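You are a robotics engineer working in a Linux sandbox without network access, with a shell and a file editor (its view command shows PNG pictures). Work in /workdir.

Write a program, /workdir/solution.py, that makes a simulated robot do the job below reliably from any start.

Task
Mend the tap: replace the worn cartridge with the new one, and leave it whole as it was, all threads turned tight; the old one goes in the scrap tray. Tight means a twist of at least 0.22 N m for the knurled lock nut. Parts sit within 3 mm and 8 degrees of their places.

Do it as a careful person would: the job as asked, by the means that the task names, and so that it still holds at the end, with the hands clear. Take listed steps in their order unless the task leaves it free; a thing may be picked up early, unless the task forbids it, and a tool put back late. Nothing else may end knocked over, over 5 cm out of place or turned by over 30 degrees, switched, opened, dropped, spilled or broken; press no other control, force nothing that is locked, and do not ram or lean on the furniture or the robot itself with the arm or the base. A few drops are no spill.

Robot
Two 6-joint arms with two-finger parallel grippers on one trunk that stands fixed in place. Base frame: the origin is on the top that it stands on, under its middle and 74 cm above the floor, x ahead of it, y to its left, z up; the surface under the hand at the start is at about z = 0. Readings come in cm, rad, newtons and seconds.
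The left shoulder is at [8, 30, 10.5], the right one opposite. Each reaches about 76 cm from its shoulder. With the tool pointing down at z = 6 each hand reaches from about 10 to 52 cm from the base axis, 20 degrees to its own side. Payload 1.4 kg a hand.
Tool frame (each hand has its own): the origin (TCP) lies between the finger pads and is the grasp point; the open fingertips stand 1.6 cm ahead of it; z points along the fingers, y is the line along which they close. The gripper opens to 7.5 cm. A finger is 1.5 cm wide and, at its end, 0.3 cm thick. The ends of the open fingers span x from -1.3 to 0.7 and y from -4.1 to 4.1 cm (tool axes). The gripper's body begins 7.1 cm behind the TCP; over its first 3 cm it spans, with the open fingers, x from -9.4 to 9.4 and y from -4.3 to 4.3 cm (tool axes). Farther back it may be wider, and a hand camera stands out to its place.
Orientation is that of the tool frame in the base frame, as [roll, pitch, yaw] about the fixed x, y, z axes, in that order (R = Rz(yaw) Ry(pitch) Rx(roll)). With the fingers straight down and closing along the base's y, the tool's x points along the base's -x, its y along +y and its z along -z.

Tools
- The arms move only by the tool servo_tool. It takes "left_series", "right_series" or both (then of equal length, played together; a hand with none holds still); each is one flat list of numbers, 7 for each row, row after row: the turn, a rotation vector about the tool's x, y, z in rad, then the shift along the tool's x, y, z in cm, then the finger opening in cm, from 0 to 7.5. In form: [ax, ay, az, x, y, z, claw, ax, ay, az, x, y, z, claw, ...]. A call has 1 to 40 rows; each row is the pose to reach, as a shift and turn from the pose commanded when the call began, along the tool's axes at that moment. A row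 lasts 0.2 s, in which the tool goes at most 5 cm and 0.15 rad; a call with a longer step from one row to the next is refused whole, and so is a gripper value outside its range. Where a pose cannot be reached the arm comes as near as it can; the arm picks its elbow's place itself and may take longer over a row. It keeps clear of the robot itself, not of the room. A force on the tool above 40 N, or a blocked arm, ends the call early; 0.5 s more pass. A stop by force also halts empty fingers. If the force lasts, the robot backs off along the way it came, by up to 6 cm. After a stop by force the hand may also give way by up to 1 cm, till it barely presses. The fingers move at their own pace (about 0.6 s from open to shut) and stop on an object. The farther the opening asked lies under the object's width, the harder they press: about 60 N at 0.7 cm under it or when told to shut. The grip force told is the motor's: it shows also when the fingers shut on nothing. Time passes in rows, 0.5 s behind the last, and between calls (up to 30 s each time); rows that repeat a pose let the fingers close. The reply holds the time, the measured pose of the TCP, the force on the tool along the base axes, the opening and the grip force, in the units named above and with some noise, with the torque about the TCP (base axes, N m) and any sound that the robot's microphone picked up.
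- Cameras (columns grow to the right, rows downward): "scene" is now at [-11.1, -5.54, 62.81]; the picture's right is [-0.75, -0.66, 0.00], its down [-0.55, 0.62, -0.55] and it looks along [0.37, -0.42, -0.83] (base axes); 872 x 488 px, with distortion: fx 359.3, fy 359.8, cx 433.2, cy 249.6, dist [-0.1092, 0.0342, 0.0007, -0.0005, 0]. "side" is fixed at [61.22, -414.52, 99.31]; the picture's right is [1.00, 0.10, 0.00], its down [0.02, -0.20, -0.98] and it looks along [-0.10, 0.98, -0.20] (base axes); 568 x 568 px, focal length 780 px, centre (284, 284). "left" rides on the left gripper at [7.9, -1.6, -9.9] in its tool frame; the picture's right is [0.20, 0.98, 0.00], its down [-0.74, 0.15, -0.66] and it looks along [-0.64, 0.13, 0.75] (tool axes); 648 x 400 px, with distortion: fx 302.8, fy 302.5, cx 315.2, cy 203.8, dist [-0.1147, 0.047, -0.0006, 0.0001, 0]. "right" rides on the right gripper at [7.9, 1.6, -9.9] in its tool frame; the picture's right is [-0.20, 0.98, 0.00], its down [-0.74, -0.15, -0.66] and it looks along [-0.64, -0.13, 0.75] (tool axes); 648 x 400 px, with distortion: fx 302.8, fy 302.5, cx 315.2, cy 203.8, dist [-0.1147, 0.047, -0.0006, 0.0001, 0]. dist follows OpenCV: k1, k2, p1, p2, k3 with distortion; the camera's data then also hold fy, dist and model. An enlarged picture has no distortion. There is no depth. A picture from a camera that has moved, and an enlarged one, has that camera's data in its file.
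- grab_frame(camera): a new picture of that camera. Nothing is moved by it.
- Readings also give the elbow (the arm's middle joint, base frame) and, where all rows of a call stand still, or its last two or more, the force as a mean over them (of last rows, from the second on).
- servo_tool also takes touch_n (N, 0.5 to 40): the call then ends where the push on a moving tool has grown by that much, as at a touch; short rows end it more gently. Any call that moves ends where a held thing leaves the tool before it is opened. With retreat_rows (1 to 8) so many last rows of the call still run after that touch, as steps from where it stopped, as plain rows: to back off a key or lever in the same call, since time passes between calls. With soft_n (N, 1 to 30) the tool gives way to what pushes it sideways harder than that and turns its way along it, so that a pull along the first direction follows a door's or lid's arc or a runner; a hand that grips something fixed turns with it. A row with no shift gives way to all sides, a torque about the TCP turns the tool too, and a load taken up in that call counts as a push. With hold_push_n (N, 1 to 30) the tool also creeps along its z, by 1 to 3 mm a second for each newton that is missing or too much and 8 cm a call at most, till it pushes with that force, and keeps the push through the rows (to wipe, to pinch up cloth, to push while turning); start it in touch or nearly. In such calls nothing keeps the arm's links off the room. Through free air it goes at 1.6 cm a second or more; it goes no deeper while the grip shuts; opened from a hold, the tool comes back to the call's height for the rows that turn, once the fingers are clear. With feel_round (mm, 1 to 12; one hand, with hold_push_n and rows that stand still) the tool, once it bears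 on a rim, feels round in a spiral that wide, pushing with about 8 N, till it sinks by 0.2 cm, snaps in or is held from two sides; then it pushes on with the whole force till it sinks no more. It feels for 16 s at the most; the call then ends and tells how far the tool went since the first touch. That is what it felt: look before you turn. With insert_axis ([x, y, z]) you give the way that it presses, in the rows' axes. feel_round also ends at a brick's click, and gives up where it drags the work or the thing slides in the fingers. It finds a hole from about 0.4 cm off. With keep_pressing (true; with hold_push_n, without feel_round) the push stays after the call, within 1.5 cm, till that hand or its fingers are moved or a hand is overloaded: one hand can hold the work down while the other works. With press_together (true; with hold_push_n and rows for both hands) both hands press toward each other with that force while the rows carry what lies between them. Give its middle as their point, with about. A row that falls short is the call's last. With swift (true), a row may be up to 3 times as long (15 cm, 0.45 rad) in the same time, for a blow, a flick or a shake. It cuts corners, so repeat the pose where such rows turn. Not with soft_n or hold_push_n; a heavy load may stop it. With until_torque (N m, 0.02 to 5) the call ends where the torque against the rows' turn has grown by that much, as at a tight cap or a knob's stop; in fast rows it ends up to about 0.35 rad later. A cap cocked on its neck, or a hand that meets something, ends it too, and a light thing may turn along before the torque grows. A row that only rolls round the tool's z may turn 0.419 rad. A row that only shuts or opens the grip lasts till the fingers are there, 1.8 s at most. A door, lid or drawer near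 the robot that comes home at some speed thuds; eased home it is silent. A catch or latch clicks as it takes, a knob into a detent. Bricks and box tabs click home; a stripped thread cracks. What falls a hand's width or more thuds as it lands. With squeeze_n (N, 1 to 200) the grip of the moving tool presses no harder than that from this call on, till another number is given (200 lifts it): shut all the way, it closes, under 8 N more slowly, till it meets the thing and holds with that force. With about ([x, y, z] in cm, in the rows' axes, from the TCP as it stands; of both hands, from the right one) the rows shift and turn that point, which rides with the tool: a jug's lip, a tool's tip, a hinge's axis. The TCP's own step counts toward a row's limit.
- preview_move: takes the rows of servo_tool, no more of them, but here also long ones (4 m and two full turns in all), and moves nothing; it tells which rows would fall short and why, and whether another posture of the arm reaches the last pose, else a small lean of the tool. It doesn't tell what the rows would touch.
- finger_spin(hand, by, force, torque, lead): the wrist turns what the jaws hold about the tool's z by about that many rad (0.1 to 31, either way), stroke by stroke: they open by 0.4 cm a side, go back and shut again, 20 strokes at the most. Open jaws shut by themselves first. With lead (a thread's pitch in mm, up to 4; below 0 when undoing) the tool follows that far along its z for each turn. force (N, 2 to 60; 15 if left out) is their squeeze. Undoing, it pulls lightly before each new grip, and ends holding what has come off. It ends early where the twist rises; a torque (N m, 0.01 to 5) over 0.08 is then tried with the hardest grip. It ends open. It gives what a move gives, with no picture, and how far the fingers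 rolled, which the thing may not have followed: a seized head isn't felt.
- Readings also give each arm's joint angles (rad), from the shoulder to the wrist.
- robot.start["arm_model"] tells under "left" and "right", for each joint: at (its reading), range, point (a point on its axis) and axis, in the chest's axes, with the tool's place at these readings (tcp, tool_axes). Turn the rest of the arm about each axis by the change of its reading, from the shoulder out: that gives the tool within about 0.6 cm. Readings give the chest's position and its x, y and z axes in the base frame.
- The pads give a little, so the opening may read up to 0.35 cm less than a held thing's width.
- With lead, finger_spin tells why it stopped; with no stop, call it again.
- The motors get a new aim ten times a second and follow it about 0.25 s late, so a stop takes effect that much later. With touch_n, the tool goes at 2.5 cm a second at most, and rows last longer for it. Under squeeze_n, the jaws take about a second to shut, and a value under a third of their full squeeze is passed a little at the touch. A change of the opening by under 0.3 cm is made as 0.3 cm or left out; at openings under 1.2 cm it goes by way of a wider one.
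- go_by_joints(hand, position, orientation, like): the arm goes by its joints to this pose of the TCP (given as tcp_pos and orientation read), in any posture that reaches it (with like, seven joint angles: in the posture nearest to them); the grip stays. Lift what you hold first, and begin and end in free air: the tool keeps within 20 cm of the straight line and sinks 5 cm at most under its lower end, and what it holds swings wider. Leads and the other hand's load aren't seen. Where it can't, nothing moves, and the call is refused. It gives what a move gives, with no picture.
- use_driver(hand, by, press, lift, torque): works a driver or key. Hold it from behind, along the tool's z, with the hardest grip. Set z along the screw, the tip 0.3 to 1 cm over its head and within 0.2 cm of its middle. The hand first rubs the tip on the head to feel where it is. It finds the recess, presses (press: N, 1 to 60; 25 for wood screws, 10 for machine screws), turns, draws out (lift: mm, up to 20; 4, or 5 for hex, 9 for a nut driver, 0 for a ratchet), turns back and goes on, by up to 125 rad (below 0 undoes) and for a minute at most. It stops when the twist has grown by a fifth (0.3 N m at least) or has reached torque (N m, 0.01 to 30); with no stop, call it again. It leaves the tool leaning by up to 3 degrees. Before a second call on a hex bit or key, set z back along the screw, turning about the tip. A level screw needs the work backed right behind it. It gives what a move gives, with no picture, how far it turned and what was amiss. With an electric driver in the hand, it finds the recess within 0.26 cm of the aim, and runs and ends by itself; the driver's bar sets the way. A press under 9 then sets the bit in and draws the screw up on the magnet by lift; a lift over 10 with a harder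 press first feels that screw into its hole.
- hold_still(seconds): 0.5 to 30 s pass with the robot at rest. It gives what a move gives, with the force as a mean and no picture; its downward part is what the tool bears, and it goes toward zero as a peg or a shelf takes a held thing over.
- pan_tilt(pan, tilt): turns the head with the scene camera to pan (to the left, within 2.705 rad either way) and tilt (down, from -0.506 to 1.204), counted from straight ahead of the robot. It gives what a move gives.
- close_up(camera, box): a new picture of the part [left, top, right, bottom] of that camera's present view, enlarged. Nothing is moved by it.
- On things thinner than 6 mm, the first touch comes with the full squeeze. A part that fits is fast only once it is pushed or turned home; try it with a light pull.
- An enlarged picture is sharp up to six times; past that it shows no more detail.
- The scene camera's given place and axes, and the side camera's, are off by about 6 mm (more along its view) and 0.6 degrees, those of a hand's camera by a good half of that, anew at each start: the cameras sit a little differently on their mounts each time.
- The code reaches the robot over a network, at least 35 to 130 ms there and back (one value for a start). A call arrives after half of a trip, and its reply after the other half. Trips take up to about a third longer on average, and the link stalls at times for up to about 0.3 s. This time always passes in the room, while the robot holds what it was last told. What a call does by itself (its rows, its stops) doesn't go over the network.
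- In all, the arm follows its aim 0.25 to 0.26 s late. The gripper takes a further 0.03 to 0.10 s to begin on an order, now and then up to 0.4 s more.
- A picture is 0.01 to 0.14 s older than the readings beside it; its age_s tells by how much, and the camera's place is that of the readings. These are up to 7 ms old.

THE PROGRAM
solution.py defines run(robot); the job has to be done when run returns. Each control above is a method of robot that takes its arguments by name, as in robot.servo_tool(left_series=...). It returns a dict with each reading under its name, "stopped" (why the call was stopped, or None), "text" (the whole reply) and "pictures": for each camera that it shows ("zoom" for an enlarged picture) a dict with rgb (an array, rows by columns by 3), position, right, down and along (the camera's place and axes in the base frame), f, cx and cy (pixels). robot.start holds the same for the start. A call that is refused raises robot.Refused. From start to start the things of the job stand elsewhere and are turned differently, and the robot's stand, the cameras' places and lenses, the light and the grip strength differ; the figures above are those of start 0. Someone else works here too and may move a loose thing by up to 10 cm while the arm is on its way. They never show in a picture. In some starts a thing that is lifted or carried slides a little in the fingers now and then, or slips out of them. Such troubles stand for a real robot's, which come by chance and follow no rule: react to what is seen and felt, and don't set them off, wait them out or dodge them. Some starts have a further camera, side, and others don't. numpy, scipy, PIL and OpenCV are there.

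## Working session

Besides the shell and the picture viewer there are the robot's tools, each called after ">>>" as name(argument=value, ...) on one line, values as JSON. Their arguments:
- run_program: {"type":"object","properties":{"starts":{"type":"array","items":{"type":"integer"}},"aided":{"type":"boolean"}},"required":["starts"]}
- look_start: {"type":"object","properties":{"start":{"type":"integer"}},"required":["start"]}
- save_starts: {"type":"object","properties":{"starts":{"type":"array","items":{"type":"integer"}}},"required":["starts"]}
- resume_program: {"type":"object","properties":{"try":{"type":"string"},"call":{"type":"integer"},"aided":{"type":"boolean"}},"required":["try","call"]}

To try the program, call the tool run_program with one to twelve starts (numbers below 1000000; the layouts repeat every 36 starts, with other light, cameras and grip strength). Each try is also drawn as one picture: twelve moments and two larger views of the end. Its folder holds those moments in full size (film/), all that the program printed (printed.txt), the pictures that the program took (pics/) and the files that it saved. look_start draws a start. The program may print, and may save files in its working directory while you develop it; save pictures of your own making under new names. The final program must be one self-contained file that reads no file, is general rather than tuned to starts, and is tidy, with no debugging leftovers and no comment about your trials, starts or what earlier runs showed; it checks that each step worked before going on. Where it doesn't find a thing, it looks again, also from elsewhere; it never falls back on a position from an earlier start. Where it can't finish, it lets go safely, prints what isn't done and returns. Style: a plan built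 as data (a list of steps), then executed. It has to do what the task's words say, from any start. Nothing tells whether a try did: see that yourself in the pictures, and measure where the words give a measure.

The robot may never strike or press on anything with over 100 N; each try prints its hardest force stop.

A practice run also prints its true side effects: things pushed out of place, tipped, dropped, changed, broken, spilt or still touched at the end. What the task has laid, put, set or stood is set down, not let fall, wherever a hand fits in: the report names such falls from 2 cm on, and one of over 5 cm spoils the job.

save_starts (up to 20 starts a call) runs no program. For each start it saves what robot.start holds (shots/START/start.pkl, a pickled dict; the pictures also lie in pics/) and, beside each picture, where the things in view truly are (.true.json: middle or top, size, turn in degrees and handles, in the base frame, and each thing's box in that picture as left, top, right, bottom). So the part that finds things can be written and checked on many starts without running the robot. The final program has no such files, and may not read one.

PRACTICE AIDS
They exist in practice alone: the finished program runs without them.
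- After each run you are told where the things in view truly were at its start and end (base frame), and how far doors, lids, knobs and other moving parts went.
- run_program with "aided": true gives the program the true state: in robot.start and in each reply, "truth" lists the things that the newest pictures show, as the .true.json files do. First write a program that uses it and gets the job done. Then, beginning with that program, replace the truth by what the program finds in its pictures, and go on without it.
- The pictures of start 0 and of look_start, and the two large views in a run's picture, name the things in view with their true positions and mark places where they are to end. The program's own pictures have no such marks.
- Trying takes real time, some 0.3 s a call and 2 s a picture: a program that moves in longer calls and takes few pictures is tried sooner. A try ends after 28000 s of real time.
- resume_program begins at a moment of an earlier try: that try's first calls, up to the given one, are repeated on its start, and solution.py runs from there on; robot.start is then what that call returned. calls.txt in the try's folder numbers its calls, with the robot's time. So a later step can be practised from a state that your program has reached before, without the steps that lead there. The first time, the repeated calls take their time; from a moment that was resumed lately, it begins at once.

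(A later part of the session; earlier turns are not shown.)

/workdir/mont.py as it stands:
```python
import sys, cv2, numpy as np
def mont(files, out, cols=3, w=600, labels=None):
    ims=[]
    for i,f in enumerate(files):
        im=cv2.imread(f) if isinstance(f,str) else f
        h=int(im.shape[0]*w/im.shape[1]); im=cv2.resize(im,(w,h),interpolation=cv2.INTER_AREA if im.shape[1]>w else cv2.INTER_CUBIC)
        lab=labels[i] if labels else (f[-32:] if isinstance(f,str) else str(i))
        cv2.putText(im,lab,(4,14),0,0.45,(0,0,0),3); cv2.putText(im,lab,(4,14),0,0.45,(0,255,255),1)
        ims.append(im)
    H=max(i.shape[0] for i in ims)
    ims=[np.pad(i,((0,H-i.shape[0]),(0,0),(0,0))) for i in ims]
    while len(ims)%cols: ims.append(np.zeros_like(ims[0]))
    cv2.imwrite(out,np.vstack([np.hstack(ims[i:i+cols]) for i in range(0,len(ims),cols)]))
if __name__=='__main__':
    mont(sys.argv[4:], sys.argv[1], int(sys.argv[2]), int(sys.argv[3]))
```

```bash
cd /workdir && cat src/g_handle.py
```

```text
# ---------------------------------------------------------------- moving, looking and handling

SQUEEZE = 45
CARRY_HEIGHT = 8.6
APPROACH = 3.5
SLIDE = 1.2                 # room left under a carried part, in case it slides in the fingers


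class Handling(Workplace):
    """Getting about the bench, finding parts, and picking them up and laying them down."""

    scene_gain = None

    # Moving

    def use(self, hand):
        """Makes this the working hand."""
        if self.hand not in (None, hand):
            self.withdraw()
        self.hand = hand
        if self.tap:
            self.calibrate(hand)

    def calibrate(self, hand):
        """Shows the tap to the hand's camera till it has seen it from three sides."""
        bearing, distance = hand.polar(self.tap.p)
        middle = hand.at_polar(bearing, min(distance, 29), 16.5)
        for turn, beyond in ((0, 4.5), (0.6, 2), (-0.6, 0), (0, -2.5), (0.3, 4.5), (-0.3, 2)):
            if len(hand.views) >= 3:
                return
            yaw = self.view_yaw() + turn
            self.travel(pointing_down(yaw, middle + rot(yaw * UP) @ (beyond, 0, 0)), margin=1.2, opening=7.5)
            if hand.mount_seen or hand.find_mount():
                hand.sight_tap(hand.look(), self.tap, 1.5 if hand.views else 4.5)
        if len(hand.views) < 2:
            raise Trouble("the hand's camera doesn't find the tap")

    def travel(self, goal, margin=0.9, opening=None):
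        """Goes to goal in an arc that keeps near the arm's foot, above everything on the way."""
        hand, start, ends = self.hand, self.hand.tool, []
        for pose in (start, goal):
            bearing, distance = hand.polar(pose.p)
            ends.append(np.r_[bearing, distance, wrap(pose.yaw - bearing), rotvec(pointing_down(pose.yaw).R.T @ pose.R)])
        way = np.linalg.norm(goal.p[:2] - start.p[:2]) + 9 * np.linalg.norm((ends[1] - ends[0])[2:])
        points, blocks = hand_points(max(hand.width, opening or 0)), self.blocks() if self.tap else []
        path, heights = [], []
        if self.held:
            points = np.vstack([points, self.in_hand @ self.held.corners, self.in_hand @ self.held.filling])
            margin += SLIDE
        for bearing, distance, swivel, *lean in np.linspace(*ends, int(way / 1.2) + 2):
            distance = min(distance, max(27, *(end[1] - 30 * abs(bearing - end[0]) for end in ends)))
            path.append(pointing_down(bearing + swivel, hand.at_polar(bearing, distance, 0)) @ Pose(rot(lean)))
            placed = path[-1] @ points
            floor = CARRY_HEIGHT - placed[:, 2].min() if way > 3 else min(start.p[2], goal.p[2])
            heights.append(max([floor] + [margin - above[beside < 1.6].min(initial=99)
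                                          for beside, above in (gaps(placed, block) for block in blocks)]))
        heights = maximum_filter1d(np.maximum(heights, np.linspace(start.p[2], goal.p[2], len(path))), 3)
        heights = np.minimum(np.maximum.accumulate(heights), np.maximum.accumulate(heights[::-1])[::-1])
        poses = [pose.shifted(z * UP) for pose, z in zip(path, heights)] + [goal]
        if self.check(hand.follow(poses, opening, turn=0.14)):
            raise Trouble("the hand met something on its way")

    def move(self, goal, **options):
        """A straight move. Returns whether a touch or a torque ended it early."""
        return self.check(self.hand.go(goal, **options))

    def check(self, reply):
        part = self.held
        if part and not self.grips(part):
            self.lose(part)
            self.hand.set_opening(min(self.hand.width + 0.6, 7.5))
            raise Trouble(f"the {part.name} slipped out of the fingers")
        return bool(reply["stopped"])

    def sink(self, goal, heights, touch=11, way=UP):
        """Lowers the tool by stages to these heights over goal. Returns whether it met nothing.

        The joints' friction sets the tool off to one side as it sinks; each stage steers against that."""
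        for height in heights:
            self.hand.take_up_lag()
            if self.move(goal.shifted(height * way), step=0.4, touch_n=touch, hold=0):
                return False
        return True

    def rise_to(self, height):
        tool = self.hand.tool
        self.move(tool.shifted(max(height - tool.p[2], 0) * UP), step=0.8)

    def swing(self, outward, distance):
        """Takes the hand high up to this distance from its foot, turned out to its own side by outward rad."""
        bearing = outward if self.hand.side == "left" else -outward
        self.travel(pointing_down(bearing, self.hand.at_polar(bearing, distance, 16.5)), opening=None if self.held else 7.5)

    def withdraw(self):
        self.swing(0.7, 23)

    # Looking

    def scene(self):
        picture = self.robot.grab_frame(camera="scene")["pictures"]["scene"]
        if self.scene_gain is None:
            self.scene_gain = white_balance(Shot(picture))
        return Shot(picture, self.scene_gain, "scene")

    def sweep(self):
        """Pictures of the hand's camera as the arm swings over the bench: outward close by, and back farther off."""
        for distance, bearings in ((18, (-1.1, -0.55, 0, 0.55, 1.1)), (24, (0.85, 0.3, -0.25, -0.8))):
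            for outward in bearings:
                self.swing(outward, distance)
                yield self.hand.look()

    def overviews(self):
        """Wide pictures of the bench; a scene camera that doesn't ride on a head is too far off to give them."""
        return [self.scene()] if self.has_head else self.sweep()

    def views_all_round(self):
        """Wide pictures from the head, turned this way and that, and then from each hand that may be used."""
        for pan in (0.0, -0.6, 0.6) if self.has_head else ():
            self.robot.pan_tilt(pan=pan, tilt=1.05)
            yield self.scene()
        for hand in [self.hand] if self.held else self.hands:
            self.use(hand)
            yield from self.sweep()

    def look(self):
        shot = self.hand.look()
        if np.linalg.norm((self.hand.tool.p - self.tap.p)[:2]) < 12:
            shot = self.hand.sight_tap(shot, self.tap) or shot
        if shot.pose.p[2] > 14:
            self.note(shot)
        return shot

    def sight(self):
        """A picture that is placed by the tap's board in it, or None if that doesn't show well."""
        hand = self.hand
        return hand.sight_tap(hand.look(), self.tap) or hand.sight_tap(hand.look(), self.tap, 3)

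    def over_tap(self, opening):
        """Brings the fitter over the tap. Returns its picture from there."""
        self.use(self.fitter)
        top = max([STEM_TOP] + [height + part.height for part, height in self.fitted.items()])
        for turn in (0, 0.3, -0.3):
            self.travel(pointing_down(self.view_yaw() + turn, self.tap.p + (top + 2.5) * UP), opening=opening)
            shot = self.sight()
            if shot:
                return shot
        raise Trouble("the hand's camera has lost the tap")

    def close_fit(self, shot, part, guesses, axes, spreads, reach=0.7):
        """Fits the part in a close-up, from one guess after another till one of them is borne out."""
        zoom = close_up(self.robot, shot, np.vstack([surroundings(part, guess, reach) for guess in guesses]))
        fits = []
        for guess in guesses:
            fits.append(fit_part(zoom, part, guess, axes, spreads, self.screens(part), reach))
            if fits[-1].support > 0.7:
                break
        return max(fits, key=lambda fit: fit.support)

    def measure_held(self, shot=None):
        """Measures how the held part sits between the fingers. Returns whether it could be made out."""
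        shot, part, tool = shot or self.look(), self.held, self.hand.tool
        axis, across = unit(self.in_hand.R[:, 2] * [1, 0, 1]), np.array([0.0, 1.0, 0.0])
        turn, pinch = turn_between(self.in_hand.R[:, 2], axis) @ self.in_hand.R, self.in_hand @ part.pinch * [1, 0, 1]
        axes = tool.R @ np.column_stack([np.cross(across, axis), across, axis])
        for pitches, enough in (((0, 0.15, -0.15, 0.35, -0.35), 0.5), (np.arange(-1.5, 1.6, 0.25), 0.42)):
            guesses = [tool @ Pose(rot(pitch * across) @ turn, pinch) @ Pose(p=-part.pinch) for pitch in sorted(pitches, key=abs)]
            fit = self.close_fit(shot, part, guesses, axes, IN_FINGERS)
            if fit.support > enough:
                self.in_hand = tool.inv() @ fit.pose
                return True
        return False

    def on_tap(self, part):
        """Looks whether the part sits square on the tap. If so, notes its height and returns its pose against its seat."""
        self.forget(part)
        self.fitted[part] = part.seat
        guesses = [self.on_axis(height) for height in np.arange(part.seat, part.entry + 0.5, 0.9)]
        fit = self.close_fit(self.over_tap(7.5), part, guesses, self.tap.R, ON_TAP)
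        seen = self.on_axis(part.seat).inv() @ fit.pose
        if fit.support < 0.55 or seen.tilt > 0.15 or np.linalg.norm(seen.p[:2]) > 0.5 or (part is LEVER and abs(seen.yaw) > 0.4):
            return self.lose(part)
        self.fitted[part] = max(fit.pose.p[2], part.seat)
        return seen

    def refit(self, part, enough=0.62, reaches=(0.7, 2.0)):
        """Measures the loose part, unless it is hidden. Returns whether it may be there; if not, it counts as lost."""
        shot, known = self.look(), self.loose[part]
        if in_view(shot, known @ part.filling, self.screens(part)).mean() < 0.35:
            return True
        for reach in reaches:
            fit = self.close_fit(shot, part, [known], np.eye(3), LYING if known.tilt > 0.01 else STANDING, reach)
            if fit.support > enough and right_colour(shot, part, fit.pose, self.screens(part)):
                self.lay(part, fit.pose)
                return True
        self.lose(part)
        return False

    # Searching

    def merit(self, part, fit):
        return fit.support * self.plausibility(part, fit.pose)

    def sightings(self, part, view, around, reach):
        """Goes to view and returns what looks like the part within reach of a place, the likeliest first."""
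        self.travel(view, opening=7.5)
        shot, screens, merit, found = self.look(), self.screens(part), functools.partial(self.merit, part), []
        for group in likely_poses(shot, part, self.places_near(around, reach), screens):
            zoom = close_up(self.robot, shot, np.vstack([surroundings(part, pose, 0.7) for pose in group]))
            fits = sorted((fit_lying(shot, zoom, part, pose, screens) for pose in group), key=merit, reverse=True)
            if merit(fits[0]) > 0.42:
                found.append(Sighting(zoom, screens, fits[:4]))
            if merit(fits[0]) > 0.74:
                break
        return sorted(found, key=lambda sighting: -merit(sighting.fits[0]))

    def bear_out(self, part, sighting):
        """Looks from other sides at what was sighted. Returns whether it is the part, which then counts as found."""
        place, merit = sighting.fits[0].pose @ part.middle, functools.partial(self.merit, part)
        others = (view for view in self.lookouts(place)
                  if np.linalg.norm((view @ self.hand.mount).p - sighting.shot.pose.p) > 7)
        for view in itertools.islice(others, 2):
            for second in self.sightings(part, view, place, 3.5)[:1]:
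                fit, sighting = max(agreed(part, sighting, second), key=merit, default=None), second
                if fit and merit(fit) > 0.53:
                    self.lay(part, fit.pose)
                    return True
        return False

    def places_to_search(self, part):
        """Where the part was last, where wide views show something new, then farther and farther round."""
        around, places = self.lost[part], []
        yield around
        self.withdraw()
        for shot in self.overviews():
            self.note(shot)
            places += blue_things(shot) if part is NEW else []
        yield from sorted(places + self.bench.newcomers(), key=lambda place: np.linalg.norm(place - around))[:5]
        places = around + np.vstack([circle(5, 12), circle(10, 25)])
        yield from places[self.bench.room()[cell_of(places)] > -3]

    def search(self, part):
        """Finds the part if it is lost."""
        if part not in self.lost or (np.linalg.norm(self.lost[part] - self.tap.p) < 5 and self.on_tap(part)):
            return
        for place in self.places_to_search(part):
            self.use(self.hand_for(place, self.hand))
            for view in itertools.islice(self.lookouts(place), 2):
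                if any(self.bear_out(part, sighting) for sighting in self.sightings(part, view, place, 14)[:2]):
                    return
        raise Trouble(f"the {part.name} isn't to be found")

    # Picking up and laying down

    def grips(self, part):
        return -0.55 < self.hand.width - part.width < 0.3

    def shut_on(self, part, squeeze=SQUEEZE):
        """Shuts the fingers. Returns whether they have the part; if not, they open again."""
        opening = self.hand.opening
        self.hand.set_opening(0.0, squeeze_n=squeeze)
        if self.grips(part):
            return True
        self.hand.set_opening(opening)
        return False

    def hover(self, part, grasp):
        """The tool's pose back from a grasp and above the loose part."""
        back = grasp @ Pose(p=-APPROACH * UP)
        return back.shifted(max((self.loose[part] @ part.corners)[:, 2].max() + 2.8 - back.p[2], 7.5 - back.p[2], 1) * UP)

    def back_off(self, part):
        hover = self.hover(part, self.hand.tool)
        self.check(self.hand.follow([self.hand.tool @ Pose(p=-APPROACH * UP), hover], step=0.8))

    def pick_up(self, part, preferred):
        """Takes the loose part, unless it turns out to be lost."""
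        self.use(self.hand_for(self.loose[part].p, preferred))
        grasp = self.best_grasp(part)
        for _ in range(3):
            self.travel(self.hover(part, grasp), opening=part.opening)
            if not self.refit(part):
                return self.failed_grasps.append(grasp)
            grasp = self.best_grasp(part)
            if np.linalg.norm(self.hand.tool.twist_to(self.hover(part, grasp)) * [4, 4, 4, 1, 1, 0]) < 1.6:
                break
        else:
            self.travel(self.hover(part, grasp))
        if self.close_in(part, grasp):
            self.hold(part)
            self.rise_to(self.hand.tool.p[2] + 1.5)
            self.measure_held()
            self.failed_grasps.clear()

    def close_in(self, part, grasp):
        """Brings the fingers round the loose part and shuts them. Returns whether that worked; if not, backs off."""
        hover, way, pinch = self.hover(part, grasp), -grasp.R[:, 2], self.loose[part] @ part.pinch
        self.move(hover, opening=self.opening_for(part, grasp), hold=0)
        if self.sink(grasp, [APPROACH], way=way) and self.sink(grasp, [1.0], way=way) and self.refit(part, 0.5, [0.7]):
            grasp = grasp.shifted(self.loose[part] @ part.pinch - pinch)
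            self.sink(grasp, (0.45, 0.05), touch=8, way=way)
            if (self.hand.tool.p - grasp.p) @ way < 0.4 and self.shut_on(part):
                return True
        self.failed_grasps.append(grasp)
        self.hand.follow([self.hand.tool @ Pose(p=-2 * UP), hover], step=0.8)
        return False

    def carry_over(self, spot):
        """Carries the held part over the spot and looks. Returns the picture."""
        self.travel((spot @ self.letting_go()[0]).shifted(CARRY_HEIGHT * UP))
        shot = self.look()
        self.measure_held(shot)
        return shot

    def lay_down(self, spot):
        """Lowers the held part onto the spot till it bears, lets go, backs off and looks at it."""
        part, goal = self.held, spot @ self.letting_go()[0]
        if self.move(goal.shifted(1.7 * UP), step=0.5, touch_n=11, hold=0):
            self.rise_to(goal.p[2] + CARRY_HEIGHT)
            raise Trouble(f"something is in the way of the {part.name}")
        for _ in range(4):
            before = self.hand.tool.p[2]
            self.move(goal.shifted(-1.2 * UP), step=0.15, touch_n=6, hold=0)
            if self.hand.tool.p[2] > before - 0.2:
                break
        pose = self.held_pose()
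        self.lay(part, settled(part, pose, (pose @ part.corners)[:, 2].min()))
        self.hand.set_opening(part.opening)
        self.back_off(part)
        self.refit(part)

    def set_aside(self, taker):
        """Lays the held part on a free spot of the bench, as near to upright as the grip allows."""
        if self.has_head:
            self.note(self.scene())
        for _ in range(4):
            spot = self.spot_aside(taker)
            self.carry_over(spot)
            if self.room_at([spot])[0] > 0.3:
                return self.lay_down(spot)
        raise Trouble(f"no spot for the {self.held.name} stays free")
```

```bash
cd /workdir && cat src/h_job.py; cat exp.py dev.py devrun.py
```

```text
# ---------------------------------------------------------------- the repair

STROKE, STROKES = 2.6, 18   # rad that the nut is turned by between two grips, and how often at most
TIGHT = 0.6                 # N m as read; the wrist's own friction makes up about 0.15 of it


class Repair(Handling):
    """The steps of the job."""

    def survey(self):
        """Finds the tap, calibrates the nearer hand on it, and maps the bench."""
        self.tap = None
        for first in self.views_all_round():
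            tap = find_tap(first)
            if tap and first.camera in ("scene", self.nearer_hand(tap.p).side):
                break
        else:
            raise Trouble("the tap isn't to be seen")
        self.tap, self.fitter, self.lost[NEW], shots = tap, self.nearer_hand(tap.p), tap.p, []
        if first.camera == "scene":
            shots.append(first)
            self.take_stock(shots)
        self.use(self.fitter)
        for shot in self.overviews():
            shots.append(shot)
            self.take_stock(shots)

    def take_stock(self, shots):
        """Looks for tray and cartridge in the pictures, the last of which is its camera's present view."""
        self.tray, shot = find_tray(shots), shots[-1]
        for place in blue_things(shot)[:4]:
            if NEW in self.lost:
                zoom = close_up(self.robot, shot, surroundings(NEW, upright(0, place), 3))
                fit = fit_part(zoom, NEW, upright(0, place), np.eye(3), STANDING, [], reach=1.6)
                if fit.support > 0.45 and right_colour(zoom, NEW, fit.pose, []):
                    self.lay(NEW, upright(fit.pose.yaw, zoom.at_height(zoom.project(fit.pose.p), 0)[0]))
        self.note(shot)

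    def locate_tray(self):
        """Looks all round for the scrap tray, unless its place is known."""
        self.tray = self.tray or next(filter(None, (find_tray([shot]) for shot in self.views_all_round())), None)
        if self.tray is None:
            raise Trouble("the scrap tray isn't to be seen")

    # Getting parts from wherever they are

    def take(self, part, hand=None):
        """Gets the part into the fingers, those of this hand if it can be."""
        for _ in range(5):
            self.search(part)
            if part in self.fitted:
                self.take_off(part)
            elif part in self.loose:
                self.pick_up(part, hand or self.hand)
            if self.held is part:
                return
        raise Trouble(f"the {part.name} can't be picked up")

    def put_aside(self, part, taker=None):
        """Stands the part on a free spot within the taker's reach; one that lies is turned up in stages."""
        taker = taker or self.fitter
        for _ in range(8):
            self.search(part)
            if self.stands_free(part, taker):
                return
            self.take(part)
            self.set_aside(taker)
        raise Trouble(f"the {part.name} doesn't stand up")

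    def fetch(self, part, hand):
        """Gets the part into this hand, held straight."""
        for _ in range(4):
            self.take(part, hand)
            if self.hand is hand and self.held_straight():
                return
            self.put_aside(part, hand)
        raise Trouble(f"the {part.name} doesn't sit straight in the fingers")

    def discard(self, part):
        """Stands the part in the scrap tray."""
        for _ in range(4):
            self.locate_tray()
            try:
                self.fetch(part, self.hand_for(self.tray.p, self.hand))
            except Trouble:
                if self.in_tray(part):
                    return
                raise
            spot, aim = self.spot_in_tray(), self.tray
            self.tray = find_tray([self.carry_over(spot)])
            if self.tray and np.linalg.norm(self.tray.p - aim.p) < 1.8:
                self.lay_down(spot.shifted(self.tray.p - aim.p))
                self.search(part)
                if self.in_tray(part):
                    return
        raise Trouble(f"the {part.name} doesn't get into the scrap tray")

    # Taking parts off the tap

    def take_off(self, part):
        """Grips the part on the tap and lifts it clear; the nut is unscrewed first."""
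        self.over_tap(part.opening)
        grasp = self.grasp_at(part, self.on_axis(self.fitted[part]), self.view_yaw())
        if not (self.sink(grasp, (self.hand.tool.p[2] - grasp.p[2] - 1, 1.0, 0.4, 0.0)) and (part is NUT or self.shut_on(part))):
            self.rise_to(STEM_TOP + 2.5)
            return self.lose(part)
        if part is NUT:
            grasp = self.unscrew()
        lift = part.clear + 1.0 - self.fitted[part]
        self.hold(part)
        if self.move(grasp.shifted(0.9 * UP), step=0.15, hold=0) or self.move(grasp.shifted(lift * UP), step=0.5, touch_n=20):
            self.leave_on_tap()
            raise Trouble(f"the {part.name} doesn't come off")

    def swivel(self):
        """The tool's yaw against the bearing of the tap."""
        return wrap(self.hand.tool.yaw - self.hand.polar(self.tap.p)[0])

    def grasp_nut(self, swivel, rise=0.0):
        """The tool's pose round the nut; the fingertips keep clear of the body's shoulder under it."""
        height = max(self.fitted[NUT] + rise, NUT.seat + 0.15)
        return self.grasp_at(NUT, self.on_axis(height), self.hand.polar(self.tap.p)[0] + swivel)

    def roll(self, swivel, rise=0.0, **options):
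        """Turns the tool about the nut's axis to this swivel, rising by rise cm on the way."""
        start = self.swivel()
        poses = [self.grasp_nut(start + t * (swivel - start), t * rise)
                 for t in np.linspace(0, 1, int(abs(swivel - start) / 0.25) + 2)]
        return self.check(self.hand.follow(poses, **{"turn": 0.14, "hold": 0, **options}))

    def regrip_nut(self, swivel, squeeze):
        self.hand.set_opening(NUT.opening)
        self.roll(swivel, turn=0.25, swift=True)
        if not self.shut_on(NUT, squeeze):
            self.lose(NUT)
            raise Trouble("the fingers missed the lock nut")

    def unscrew(self):
        """Turns the nut, stroke by stroke, till a light pull lifts it. Returns the grasp."""
        free = NUT.seat + THREAD_LENGTH
        for _ in range(STROKES):
            self.regrip_nut(-STROKE / 2, SQUEEZE)
            rise = np.clip(free + 0.03 - self.fitted[NUT], 0, STROKE * THREAD_LEAD)
            self.roll(STROKE / 2, rise)
            self.fitted[NUT] += rise
            if self.fitted[NUT] > free - 0.05:
                before = self.hand.tool.p[2]
                self.move(self.grasp_nut(STROKE / 2, 0.7), step=0.15, touch_n=12)
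                if self.hand.tool.p[2] > before + 0.35:
                    self.fitted[NUT] += self.hand.tool.p[2] - before
                    return self.grasp_nut(STROKE / 2)
        self.hand.set_opening(NUT.opening)
        raise Trouble("the lock nut doesn't come loose")

    # Fitting parts

    def line_up(self):
        """Measures tap and part afresh. Returns the tool's pose at the entry, or None if the grip won't do."""
        shot = self.sight()
        if shot and self.measure_held(shot) and self.held_straight():
            return self.tool_for(self.on_axis(self.held.entry), self.view_yaw())

    def lower_on(self, part, rest):
        """Brings the part over the tap and lowers it till it bears, with its foot at about the height rest.

        After each miss it is aimed a little differently, along a spiral."""
        above = part.clear - part.entry
        for miss in range(10):
            self.fetch(part, self.fitter)
            goal = self.tool_for(self.on_axis(part.entry), self.view_yaw())
            self.travel(goal.shifted((above + 2.0) * UP))
            self.sink(goal, (above + 1.3,))
            goal = self.line_up()
            if goal and above:
                goal = self.sink(goal, (above + 0.7, above + 0.2, 1.2)) and self.line_up()
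            if goal and self.enter(goal.shifted(rot(2.4 * miss * UP) @ (0.05 * np.sqrt(miss), 0, 0)), rest):
                return
            self.rise_to(part.clear + part.grip + 1.5)
            if goal is None:
                self.put_aside(part)
        self.put_aside(part)
        raise Trouble(f"the {part.name} doesn't go on")

    def enter(self, goal, rest):
        """Sinks to the entry, anew if the part comes out off its aim, and on. Returns whether it got down to rest."""
        for again in range(4):
            if again:
                self.move(goal.shifted(1.3 * UP), step=0.5, hold=0)
                self.move(goal.shifted(0.8 * UP), step=0.4, hold=0)
            if not self.sink(goal, (0.8, 0.5, 0.25)[bool(again):]):
                return False
            if np.linalg.norm((self.held_pose().p - goal @ self.in_hand.p)[:2]) < 0.08:
                break
        self.move(goal.shifted((rest - self.held.entry - 0.4) * UP), step=0.15, touch_n=9, hold=0)
        return self.held_pose().p[2] < rest + 0.25

    def leave_on_tap(self):
        part, height = self.held, self.held_pose().p[2]
        self.forget(part)
        self.fitted[part] = max(height, part.seat)
        self.hand.set_opening(part.opening)

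    def confirm(self, part):
        """Rises and checks that the part sits in its place."""
        self.rise_to(max(self.fitted[part] + part.height, STEM_TOP) + 2.5)
        seen = self.on_tap(part)
        if seen is None or np.linalg.norm(seen.p) > 0.22 or seen.tilt > 0.08 or (part is LEVER and abs(seen.yaw) > 0.1):
            raise Trouble(f"the {part.name} doesn't sit right")
        self.fitted[part] = part.seat

    def put_on(self, part):
        self.lower_on(part, part.seat)
        self.leave_on_tap()
        self.confirm(part)

    def snap_on(self, part):
        """Sets the part on the tap and presses it home, harder if it isn't heard to snap."""
        self.fitter.heard = ""
        self.lower_on(part, part.seat + 0.25)
        for push in (20, 26, 32):
            self.hand.rebase()
            self.move(self.hand.tool.shifted(-1.0 * UP), step=0.1, touch_n=push)
            if "snap" in self.hand.heard:
                break
        self.leave_on_tap()
        self.confirm(part)

    def screw_on(self, part):
        """Sets the nut on its thread, runs it down with a light grip and tightens it."""
        self.lower_on(part, part.seat + THREAD_LENGTH)
        self.leave_on_tap()
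        self.fitted[part] = part.seat + THREAD_LENGTH
        for _ in range(STROKES):
            self.regrip_nut(STROKE / 2, 15)
            stopped = self.roll(-STROKE / 2, -STROKE * THREAD_LEAD - 0.15, until_torque=0.25)
            self.fitted[part] = max(self.fitted[part] - (STROKE / 2 - self.swivel()) * THREAD_LEAD, part.seat)
            if stopped and self.tighten():
                return self.confirm(part)
        self.hand.set_opening(part.opening)
        raise Trouble("the lock nut doesn't get tight")

    def tighten(self):
        """Twists the nut by small steps till the wrist, standing still, reads the torque for tight."""
        self.regrip_nut(0.0, 60)
        start, readings = self.hand.aim, [0.0]
        for step in range(1, 19):
            self.hand.play([start @ upright(0.03 * step)] * 4, [0.0] * 4)
            readings.append(self.hand.twist)
            if min(readings[-2:]) > TIGHT - 0.1 and readings[-1] > TIGHT:
                break
        self.hand.play([self.hand.aim @ upright(-0.06)] * 2, [0.0] * 2)
        self.hand.set_opening(NUT.opening)
        return readings[-1] > TIGHT

    def give_up(self):
        """Lays down what is held, on a free spot or else where the hand is, and takes the hand away."""
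            if self.held:
                self.set_aside(self.hand)
            if self.held:
                self.move(self.hand.tool.shifted(-self.hand.tool.p[2] * UP), step=0.3, touch_n=8)
                self.lose(self.held)
                self.hand.set_opening(7.5)
            self.withdraw()


# ---------------------------------------------------------------- the plan

ATTEMPTS = 6

PLAN = [
    ("find the tap", Repair.survey),
    ("find the scrap tray", Repair.locate_tray),
    ("pull off the lever", Repair.take, LEVER),
    ("put the lever aside", Repair.put_aside, LEVER),
    ("pull off the dome", Repair.take, DOME),
    ("put the dome aside", Repair.put_aside, DOME),
    ("lift off the red ring", Repair.take, RING),
    ("put the red ring aside", Repair.put_aside, RING),
    ("unscrew the lock nut", Repair.take, NUT),
    ("put the lock nut aside", Repair.put_aside, NUT),
    ("draw out the worn cartridge", Repair.take, WORN),
    ("put the worn cartridge in the scrap tray", Repair.discard, WORN),
    ("put in the new cartridge", Repair.put_on, NEW),
    ("screw the lock nut tight", Repair.screw_on, NUT),
    ("put on the red ring", Repair.put_on, RING),
    ("press on the dome", Repair.snap_on, DOME),
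    ("press on the lever", Repair.snap_on, LEVER),
    ("take the hand away", Repair.withdraw),
]


def carry_out(repair, what, action, *arguments):
    """Tries a step till it works. Returns whether it did."""
    for _ in range(ATTEMPTS):
        try:
            action(repair, *arguments)
            return True
        except Exception as trouble:
            print(f"{what}: {trouble}")
    return False


def run(robot):
    repair = Repair(robot)
    for done, step in enumerate(PLAN):
        if not carry_out(repair, *step):
            repair.give_up()
            print("Not done: " + "; ".join(what for what, *_ in PLAN[done:]) + ".")
            return
    print("The tap is mended.")
# forced drops while carrying
CHANCE = 0.4
_follow = Hand.follow
RNG = [None]; DROPS = collections.Counter(); STEP = [0]
def follow(self, poses, opening=None, **options):
    J = JOB[0]
    if J.held and options.get("turn") == 0.14 and "hold" not in options and len(poses) > 6 and DROPS[STEP[0]] < 1 and RNG[0].random() < CHANCE:
        DROPS[STEP[0]] += 1; k = RNG[0].integers(1, len(poses) + 1)
        _follow(self, poses[:k], opening, **options)
        log("   DROP", J.held.name, "from", where(J.held_pose()), J.held_pose().p)
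        self.set_opening(J.held.width + 0.7); self.play([self.aim] * 3, [self.opening] * 3)
        return self.set_opening(0.0)
    return _follow(self, poses, opening, **options)
Hand.follow = follow
def experiment(job):
    RNG[0] = np.random.default_rng(int(SPY[0].start["pictures"]["scene"]["rgb"].sum()) + SEED)
    for i, step in enumerate(PLAN):
        STEP[0] = i
        if not do_step(job, i, *step): return job.give_up()
SEED = 0


# ================================================================ DEV ONLY
import pickle, time
np.set_printoptions(precision=2, suppress=True, linewidth=220)
LOGF = open("log.txt", "w")
def log(*a): print(*a, file=LOGF, flush=True)
class Spy:
    def __init__(s, robot): s.r = robot; s.start = robot.start; s.Refused = robot.Refused; s.n = 0; s.last = robot.start; s.truth = robot.start.get("truth", []); s.t = 0; s.places = {}
    def __getattr__(s, name):
        def call(**kw):
            r = getattr(s.r, name)(**kw); s.n += 1
            if "truth" in r:
                s.truth = r["truth"]
                for t in s.truth:
                    if "centre" in t:
                        old = s.places.get(t["name"]); s.places[t["name"]] = t["centre"]; held = JOB[0] and JOB[0].held
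                        if old is not None and np.linalg.norm(np.subtract(old, t["centre"])) > 0.5 and not (held and held.name.split()[-1] in t["name"]):
                            log(f"   MOVED#{s.n}", t["name"], old, "->", t["centre"], t["yaw"], t.get("tilt"))
            if "right_tcp_pos" in r: s.last = r; s.t = r["time"]
            if name == "servo_tool":
                h = "left" if "left_series" in kw else "right"; H = HANDS.get(h)
                ex = {k: v for k, v in r.items() if not k.startswith(("left_", "right_", "chest", "head ", "time", "text", "pictures", "stopped", "truth")) and "joints allow" not in k and "stops so far" not in k}
                if H: keep = H.heard; H.take_readings(r); H.heard = keep
                T = REF[0].inv() @ H.tool
                log(f"{s.n} t{r['time']:.0f} n{len(kw[h+'_series'])//7}", T.p, f"yaw{T.yaw:.2f}", "tilt", np.degrees(T.R[:2, 2]).round(1), "F", np.round(r[h + "_wrist_force"], 1), "Tz", r[h + "_ft_torque"][2], "w", r[h + "_gripper_width"], r[h + "_finger_force"],
                    {k: v for k, v in kw.items() if "series" not in k} or "", (r["stopped"] or "").replace("stopped in ", "").replace("(right hand)", "").replace("the force on the tool changed by as much as was asked", "TOUCH")[:170], str(ex)[:200] if ex else "")
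            return r
        return call
HANDS = {}; REF = [Pose()]
def tru(robot, name):
    return next((t for t in robot.truth if name in t["name"] and "centre" in t), None)
import traceback, io, base64
def overlay(shot, part, pose, screens, name, text=""):
    im = np.clip(255 * (shot.image[:, :, ::-1] / 255) ** .8, 0, 255).astype(np.uint8)
    for u in shot.project(pose @ seen_outline(shot, part.solid, pose, screens)[0]): cv2.circle(im, (int(u[0] * 16), int(u[1] * 16)), 18, (0, 255, 0), -1, cv2.LINE_AA, 4)
    cv2.putText(im, text, (5, 25), 0, 0.8, (0, 255, 255), 2); cv2.imwrite(name, im)
def where(pose):
    w = REF[0].inv() @ pose
    return f"{w.p} yaw {np.degrees(w.yaw):.1f} tilt {np.degrees(w.tilt):.1f}"
_fit_part = fit_part
def fit_part(shot, part, guess, axes, spreads, screens, reach=0.6):
    t = time.process_time(); fit = _fit_part(shot, part, guess, axes, spreads, screens, reach); n = SPY[0].n
    H = JOB[0].hand or JOB[0].hands[1]
    d = guess.twist_to(fit.pose); loc = H.tool.inv() @ fit.pose
    log(f"   fit#{n} {part.name} sup {fit.support:.2f} tap", where(fit.pose), "| tool", loc.p, np.degrees(loc.R[:2, 2]).round(1), f"moved {np.linalg.norm(d[3:]):.2f} cpu {time.process_time() - t:.1f}")
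    if fit.support >= BEST.get(n, 0): BEST[n] = fit.support; overlay(shot, part, fit.pose, screens, f"fit_{n:03d}.jpg", f"{n} {fit.support:.2f}")
    pickle.dump((n, {k: v for k, v in vars(shot).items() if k not in ("image", "pose")}, (shot.pose.R, shot.pose.p), part.name, (guess.R, guess.p), axes, spreads, (H.tool.R, H.tool.p), H.width, (REF[0].R, REF[0].p), len(screens), reach), open(f"fit_{n:03d}.pkl", "wb"))
    return fit
BEST = {}
_sight = Hand.sight_tap
def sight_tap(self, shot, tap, reach=1.0):
    REF[0] = tap; before = self.tool; s = _sight(self, shot, tap, reach); d = before.twist_to(self.tool)
    log(f"   see#{SPY[0].n}", s is not None, np.degrees(d[:3]), d[3:], *(("dq", np.degrees(self.offsets), self.foot, self.mount.p) if len(self.views) < 4 else ()))
    return s
Hand.sight_tap = sight_tap
def spy_on(cls, name, after):
    inner = getattr(cls, name)
    def outer(self, *a, **k):
        t = time.process_time(); r = inner(self, *a, **k); after(self, r, time.process_time() - t, *a); return r
    setattr(cls, name, outer)
def true_of(part):
    t = tru(SPY[0], part.name.replace("red ring", "ring").replace("lock nut", "nut"))
    return f"TRUE {t['centre']} yaw {t['yaw']} tilt {t.get('tilt')}" if t else "TRUE ?"
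def _sightings(self, r, dt, part, view, around, reach):
    log(f"   sightings#{SPY[0].n} {part.name} around {around} reach {reach} cpu {dt:.1f}", true_of(part))
    for k, s in enumerate(r):
        log("      ", " | ".join(f"{f.support:.2f}*{self.plausibility(part, f.pose):.2f} {(f.pose @ part.middle).round(1)} tilt {np.degrees(f.pose.tilt):.0f}" for f in s.fits))
        overlay(s.shot, part, s.fits[0].pose, s.screens, f"seek_{SPY[0].n:03d}_{k}.jpg", f"{SPY[0].n} {s.fits[0].support:.2f}")
spy_on(Handling, "sightings", _sightings)
spy_on(Handling, "bear_out", lambda self, r, dt, part, s: log("   bear_out", r, *((self.loose[part] @ part.middle, where(self.loose[part])) if r else ()), true_of(part)))
def lean_of(pose): return np.degrees(rotvec(pointing_down(pose.yaw).R.T @ pose.R))[:2].round(0)
def _grasp(self, r, dt, part):
    g = self.loose[part].inv() @ r
    log(f"   grasp {part.name} at {r.p} swivel {wrap(r.yaw - self.hand.polar(r.p)[0]):.2f} lean {lean_of(r)} grip angle {np.degrees(np.arccos(np.clip(-g.R[2, 2], -1, 1))):.0f} cpu {dt:.1f}")
spy_on(Workplace, "best_grasp", _grasp)
def draw_map(self, name, extra=()):
    b = self.bench; im = np.zeros(b.bare.shape + (3,), np.uint8); im[b.shaded] = (90, 60, 0); im[b.bare] = (200, 170, 140); im[b.strange] = (0, 0, 220); im[b.strange & b.bare] = (0, 200, 255)
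    for block in self.blocks() + self.robot_blocks(): im[gaps(GROUND, block)[0] < 0.2] = (0, 120, 0)
    for p in extra: im[cell_of(p)] = (255, 0, 255)
    cv2.imwrite(name, cv2.resize(im[::-1, ::-1], None, fx=2, fy=2, interpolation=cv2.INTER_NEAREST))
def _spot(self, r, dt, *a):
    t = r @ self.letting_go()[0]
    log(f"   spot {self.held.name} at {r.p} r {self.hand.polar(r.p)[1]:.0f} swivel {wrap(r.yaw - self.hand.polar(r.p)[0]):.2f} lean {lean_of(t)} part tilt {np.degrees((t @ self.in_hand).tilt):.0f} room {self.room_at([r])[0]:.1f} cpu {dt:.1f}")
    draw_map(self, f"map_{SPY[0].n:03d}.png", [t @ hand_points(self.held.opening), t @ self.in_hand @ self.held.filling])
spy_on(Workplace, "best_spot", _spot)
spy_on(Handling, "lay_down", lambda self, r, dt, spot: log("   laid", {p.name: (true_of(p)) for p in LAID[-1:]}))
LAID = []
spy_on(Workplace, "lay", lambda self, r, dt, part, pose: LAID.append(part))
SPY = [None]; JOB = [None]
NAMED = {k: v for k, v in globals().items() if (isinstance(v, type) and v.__module__ == __name__) or isinstance(v, Part)}
NAMED.update(Fit=Fit, Block=Block, Sighting=Sighting)
class Saver(pickle.Pickler):
    def persistent_id(s, o): return "robot" if isinstance(o, Spy) else next((k for k, v in NAMED.items() if v is o), None)
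class Loader(pickle.Unpickler):
    def persistent_load(s, k): return SPY[0] if k == "robot" else NAMED[k]
def do_step(job, i, what, action, *args):
    robot = SPY[0]
    for attempt in range(ATTEMPTS):
        log("==", i, what, attempt, f"call {robot.n} real {time.time() - T0:.0f}")
        Saver(open(f"state_{i:02d}_{robot.n}.pkl", "wb")).dump((i, robot.n, job))
        try: action(job, *args); break
        except Trouble as e: log("!! TROUBLE", e); print("trouble:", what, e)
        except Exception: log("!! ERROR", traceback.format_exc()); print(traceback.format_exc()[-500:])
    else: print("GAVE UP", what); log("!! GAVE UP"); return False
    if args: log("   TRUTH", args[0].name, true_of(args[0]))
    return True
T0 = time.time()
def run(robot):
    robot = SPY[0] = Spy(robot); first = 0
    if RESUME:
        first, robot.n, job = Loader(io.BytesIO(base64.b64decode(RESUME))).load(); REF[0] = job.tap
        for h in job.hands:
            if "right_tcp_pos" in robot.start: h.take_readings(robot.start)
        if "time" in robot.start: robot.t = robot.start["time"]
    else: job = Repair(robot); job.has_head &= not globals().get('HEADLESS')
    JOB[0] = job; HANDS.update({h.side: h for h in job.hands})
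    try:
        if 'experiment' in globals(): return experiment(job)
        for i, step in list(enumerate(PLAN))[first:]:
            if not do_step(job, i, *step): return job.give_up()
            if i >= LAST: return
    except Exception:
        log(traceback.format_exc()); print(traceback.format_exc()[-700:])

_agreed = agreed
def agreed(part, a, b):
    fits = list(_agreed(part, a, b)); J = JOB[0]
    log("      agreed", " | ".join(f"{f.support:.2f}*{J.plausibility(part, f.pose):.2f} {(f.pose @ part.middle).round(1)} t{np.degrees(f.pose.tilt):.0f}" for f in sorted(fits, key=lambda f: -J.merit(part, f))[:4]))
    return fits
_likely = likely_poses
def likely_poses(shot, part, places, screens):
    J = JOB[0]; n = SPY[0].n
    Saver(open(f"look_{n:03d}.pkl", "wb")).dump((n, {k: v for k, v in vars(shot).items() if k != "image"}, part, places, J, SPY[0].truth))
    return _likely(shot, part, places, screens)
def _tap(shot, inner=find_tap):
    g, score = find_slab([shot], "wood", BOARD[:2], 0.5); r = inner(shot)
    log(f"   find_tap#{SPY[0].n} {shot.camera} score {score:.2f}", g and g.p, "->", r and (r.p, np.degrees(r.yaw).round(1)), [t["centre"] for t in SPY[0].truth if "dome" in t["name"] and "centre" in t]); return r
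find_tap = _tap
def _stock(self, r, dt, shots):
    log(f"   stock#{SPY[0].n} tray", self.tray and (self.tray.p, np.degrees(self.tray.yaw).round()), "NEW", NEW in self.loose and self.loose[NEW].p, f"cpu {dt:.1f}"); draw_map(self, f"map_{SPY[0].n:03d}.png")
spy_on(Repair, "take_stock", _stock)
```

```bash
cd /workdir && cat t1.py d1.py lg.sh dl.sh; ls runs | tail -40
```

```text
exec(open('d1.py').read())
FLAT=[0.02,0.02,0.3,2,2,0.15]
def laid_flat(part,pose,eye):
    ups,middle=flat_rests(part),pose@part.middle
    pose=Pose(turn_between(pose.R@ups[np.argmax(ups@pose.R[2])],UP),middle)@pose.shifted(-middle)
    way=middle-eye
    return pose.shifted(-way*(pose@part.corners)[:,2].min()/way[2])
d='runs/034_start89'; ims=[]
for f in sorted(glob.glob(d+'/fit_*.pkl'),key=lambda p:int(p.split('_')[-1][:-4])):
    n=int(f.split('_')[-1][:-4])
    if n<55 or n>1250: continue
    z,part,guess,axes,spreads,screens,tap,reach=loadfit(f)
    if spreads!=LYING: continue
    screens=screens+[(tap,TAP_BODY)]
    a=fit_part(z,part,guess,axes,spreads,screens,reach)
    b=fit_part(z,part,laid_flat(part,guess,z.pose.p),axes,FLAT,screens,reach)
    def w(p): q=tap.inv()@p; return f"{(q@part.pinch).round(2)} {np.degrees(np.arctan2(q.R[1,0],q.R[0,0])):.0f} up{q.R[2,1]:.0f}"
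    pts=b.pose@part.filling; sh=in_view(z,pts,screens); col=np.mean(coloured(sample(z.image,z.project(pts)),'chrome')[sh])
    print(n,reach,f"free {a.support:.2f} {w(a.pose)}  flat {b.support:.2f} {w(b.pose)} chrome {col:.2f}")
    if b.support<0.62: 
        ims.append(draw(z,z.project(b.pose@seen_outline(z,part.solid,b.pose,screens)[0]))); cv2.putText(ims[-1],f'{n} {b.support:.2f}',(5,25),0,.8,(0,255,255),2)
cv2.imwrite('view/a.jpg',grid(ims[:20],4,400))
exec(open('off2.py').read())
def picfile(f,n):
    d=os.path.dirname(f); calls=[l.split() for l in open(d+'/calls.txt')]
    k=[int(c[0]) for c in calls if c[3] in('grab_frame','close_up')].index(n)
    return [p for p in sorted(glob.glob(d+'/pics/*.png'),key=lambda p:int(os.path.basename(p).split('_')[0])) if '/000_' not in p][k]
def loaddrop(f):
    n,attrs,pose,name,tool,width,tap,truth=L(f)
    s=Shot.__new__(Shot); vars(s).update(attrs); s.pose=Pose(*pose)
    s.image=cv2.imread(picfile(f,n))[:,:,::-1].astype(np.float32)*s.gain
    part=next(p for p in (WORN,NEW,NUT,RING,DOME,LEVER) if p.name==name)
    t=next((t for t in truth if name.replace('red ring','ring') in t['name'] and 'centre' in t),None)
    return s,part,Pose(*tool),width,Pose(*tap),t,truth
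def bgr(s): return np.clip(s.image[:,:,::-1],0,255).astype(np.uint8)
def grid(ims,cols,w=324):
    h=int(w*ims[0].shape[0]/ims[0].shape[1]); ims=[cv2.resize(i,(w,h),interpolation=cv2.INTER_AREA) for i in ims]
    ims+= [np.zeros_like(ims[0])]*(-len(ims)%cols)
    return np.vstack([np.hstack(ims[i:i+cols]) for i in range(0,len(ims),cols)])
# lg.sh RUN_start FROMCALL TOCALL : compact log
awk -v a=$2 -v b=$3 '{ if ($1 ~ /^[0-9]+$/) n=$1; if (n>=a && n<=b) print }' runs/$1/log.txt | sed -e 's/; the commanded.*//' -e "s/{'touch_n': \([0-9]*\)}/t\1/" -e 's/ cpu [0-9.]*//' -e 's/  */ /g' | cut -c1-${4:-170}
# dl.sh RUN_start [maxlines] : what happened after each drop
awk '/^==/{if($2!=st)d=0; st=$2} /DROP/{d=1} {if(d)print}' runs/$1/log.txt | grep -E 'DROP|MOVED|!!|bear_out|grasp|spot|TOUCH|sup 0.[0-5]|TRUTH' | grep -vE '!! TROUBLE.*slipped|touch_n.: (6|20)' | sed -e 's/ cpu [0-9.]*//' -e 's/  */ /g' -e 's/| tool.*//' -e 's/; the commanded.*//' -e 's/tilt \[[^]]*\] //' -e 's/ Tz.*touch_n.: / t/' -e 's/\(worn cartridge\|new cartridge\|red ring\|lock nut\) \(at\|sup\)/\2/' | awk '/grasp/{g=$0; next} /fit#/{split($1,a,"#"); if(a[2]==l)next; l=a[2]} {if(g) print g; g=""; print}' | cut -c1-125 | head -${2:-40}
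025_start4
025_start5
026_start1
027_start38
027_start42
027_start43
027_start44
027_start45
027_start46
027_start47
027_start48
027_start50
027_start52
027_start53
027_start54
028_start73
028_start75
028_start76
028_start77
028_start79
028_start80
028_start81
028_start84
028_start85
028_start86
028_start89
028_start90
033_start109
033_start126
033_start3605
033_start720005
033_start720014
033_start84
034_start3605
034_start720014
034_start76
034_start77
034_start84
034_start89
034_start90
```

```bash
cd /workdir && for s in 38 43 45 46 48 53 54; do echo "=== $s"; cat runs/027_start$s/printed.txt | cut -c1-200 | tail -12; done
```

```text
=== 38
trouble: put the lever aside the lever slipped out of the fingers
trouble: put the dome aside the dome slipped out of the fingers
trouble: put the red ring aside the red ring slipped out of the fingers
trouble: screw the lock nut tight the lock nut slipped out of the fingers
trouble: press on the dome the dome slipped out of the fingers
trouble: press on the lever the lever slipped out of the fingers
=== 43
trouble: put the dome aside the dome slipped out of the fingers
trouble: put the worn cartridge in the scrap tray the worn cartridge slipped out of the fingers
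trouble: screw the lock nut tight the lock nut slipped out of the fingers
trouble: put on the red ring the red ring slipped out of the fingers
trouble: press on the dome the dome slipped out of the fingers
trouble: press on the lever the lever slipped out of the fingers
trouble: press on the lever the lever can't be picked up
trouble: press on the lever the lever can't be picked up
trouble: press on the lever the lever can't be picked up
trouble: press on the lever the lever can't be picked up
trouble: press on the lever the lever can't be picked up
GAVE UP press on the lever
=== 45
trouble: put in the new cartridge the new cartridge slipped out of the fingers
trouble: screw the lock nut tight the lock nut slipped out of the fingers
trouble: put on the red ring the red ring slipped out of the fingers
trouble: put on the red ring the red ring can't be picked up
trouble: put on the red ring the red ring isn't to be found
trouble: put on the red ring the red ring isn't to be found
trouble: put on the red ring the red ring isn't to be found
trouble: put on the red ring the red ring can't be picked up
GAVE UP put on the red ring
=== 46
trouble: screw the lock nut tight the lock nut slipped out of the fingers
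trouble: put on the red ring the red ring slipped out of the fingers
trouble: press on the dome the dome slipped out of the fingers
trouble: press on the dome the dome doesn't stand up
trouble: press on the dome the dome doesn't stand up
trouble: press on the lever the fingers can't get at the lever
trouble: press on the lever the fingers can't get at the lever
trouble: press on the lever the fingers can't get at the lever
trouble: press on the lever the fingers can't get at the lever
trouble: press on the lever the fingers can't get at the lever
trouble: press on the lever the fingers can't get at the lever
GAVE UP press on the lever
=== 48
trouble: put the worn cartridge in the scrap tray the worn cartridge slipped out of the fingers
trouble: press on the lever the lever slipped out of the fingers
trouble: press on the lever the fingers can't get at the lever
trouble: press on the lever the fingers can't get at the lever
trouble: press on the lever the fingers can't get at the lever
trouble: press on the lever the fingers can't get at the lever
trouble: press on the lever the fingers can't get at the lever
GAVE UP press on the lever
=== 53
trouble: put the worn cartridge in the scrap tray the worn cartridge slipped out of the fingers
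trouble: put in the new cartridge the new cartridge slipped out of the fingers
trouble: screw the lock nut tight the lock nut slipped out of the fingers
trouble: screw the lock nut tight the lock nut isn't to be found
trouble: screw the lock nut tight the lock nut isn't to be found
trouble: screw the lock nut tight the lock nut can't be picked up
trouble: screw the lock nut tight the lock nut can't be picked up
trouble: screw the lock nut tight the lock nut can't be picked up
GAVE UP screw the lock nut tight
=== 54
trouble: put the lever aside the lever slipped out of the fingers
trouble: put the lever aside there is no room for the lever
trouble: put the lever aside there is no room for the lever
trouble: put the lever aside there is no room for the lever
trouble: put the lever aside there is no room for the lever
trouble: put the lever aside there is no room for the lever
GAVE UP put the lever aside
```

```bash
cd /workdir && ls -t *.py *.sh | head -30; cat off2.py; ls runs/027_start*/look_*.pkl | wc -l; ls runs/034_start*/look_*.pkl | wc -l; du -sh runs; df -h . | tail -1
```

```text
t1.py
d1.py
solution.py
ed.py
devrun.py
dev.py
cams.py
final_v4.py
exp.py
exp_drop.py
t2.py
dl.sh
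lg.sh
g1.py
g2.py
t12.py
s2.py
s1.py
mk.sh
off2.py
t11.py
t10.py
t9.py
t8.py
t7.py
t6.py
pba.py
t5.py
t4.py
t3.py
import sys, pickle, glob, json, os
import numpy as np, cv2
np.set_printoptions(precision=3,suppress=True,linewidth=200)
for _f in sorted(glob.glob('/workdir/src/*.py')): exec(compile(open(_f).read(),_f,'exec'))
from mont import mont
def L(p): return pickle.load(open(p,'rb'))
def loadpic(path):
    j=json.load(open(path.replace('.png','.json'))); p={k:(np.array(v) if isinstance(v,list) else v) for k,v in j.items()}
    p['rgb']=cv2.imread(path)[:,:,::-1].copy(); return p
def draw(shot,pts=(),k=1,col=(0,255,0),im=None):
    if im is None: im=cv2.resize(np.clip(shot.image[:,:,::-1],0,255).astype(np.uint8),None,fx=k,fy=k,interpolation=cv2.INTER_CUBIC)
    for u in pts:
        if np.all(np.abs(u)<5000): cv2.circle(im,(int(((u[0]+.5)*k-.5)*16),int(((u[1]+.5)*k-.5)*16)),14,col,-1,cv2.LINE_AA,4)
    return im
COL=[(200,0,0),(0,140,0),(0,0,220),(0,160,220),(180,0,180),(160,160,0),(0,0,0),(120,120,255)]
def plot(series,title='',ylim=None,w=480,h=300,line=False):
    im=np.full((h,w,3),255,np.uint8); X=np.concatenate([s[0] for s in series]);Y=np.concatenate([s[1] for s in series])
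    x0,x1=X.min(),X.max()+1e-9; y0,y1=ylim or (Y.min(),Y.max()+1e-9)
    f=lambda x,y:(int(40+(x-x0)/(x1-x0)*(w-50)),int(h-20-(y-y0)/(y1-y0)*(h-40)))
    for y in np.linspace(y0,y1,5): cv2.line(im,f(x0,y),f(x1,y),(210,210,210)); cv2.putText(im,f'{y:.3g}',(0,f(x0,y)[1]+4),0,.4,(0,0,0))
    for x in np.linspace(x0,x1,5): cv2.line(im,f(x,y0),f(x,y1),(210,210,210)); cv2.putText(im,f'{x:.3g}',(f(x,y0)[0]-14,h-4),0,.4,(0,0,0))
    for i,s in enumerate(series):
        c=COL[(s[2] if len(s)>2 else i)%8]; P=[f(x,np.clip(y,y0,y1)) for x,y in zip(s[0],s[1])]
        for p in P: cv2.circle(im,p,2,c,-1)
        if line: cv2.polylines(im,[np.array(P)],False,c)
    cv2.putText(im,title,(w//2,14),0,.5,(0,0,0)); return im
def picfile(f,n):
    d=os.path.dirname(f); calls=[l.split() for l in open(d+'/calls.txt')]
    k=[int(c[0]) for c in calls if c[3] in('grab_frame','close_up')].index(n)
    return [p for p in sorted(glob.glob(d+'/pics/*.png')) if '/000_' not in p][k]
def loadfit(f):
    n,attrs,pose,name,guess,axes,spreads,tool,width,tap,ns,reach=L(f)
    s=Shot.__new__(Shot); vars(s).update(attrs); s.pose=Pose(*pose)
    if isinstance(n,int): s.image=cv2.imread(picfile(f,n))[:,:,::-1].astype(np.float32)*s.gain
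    else: s.image=n.astype(np.float32)
    part=next(p for p in (WORN,NEW,NUT,RING,DOME,LEVER) if p.name==name)
    return s,part,Pose(*guess),axes,spreads,[(Pose(*tool),fingers_solid(width))],Pose(*tap),reach
1067
210
6.5G	runs
/dev/vda        252G  8.8G   73G  11% /
```

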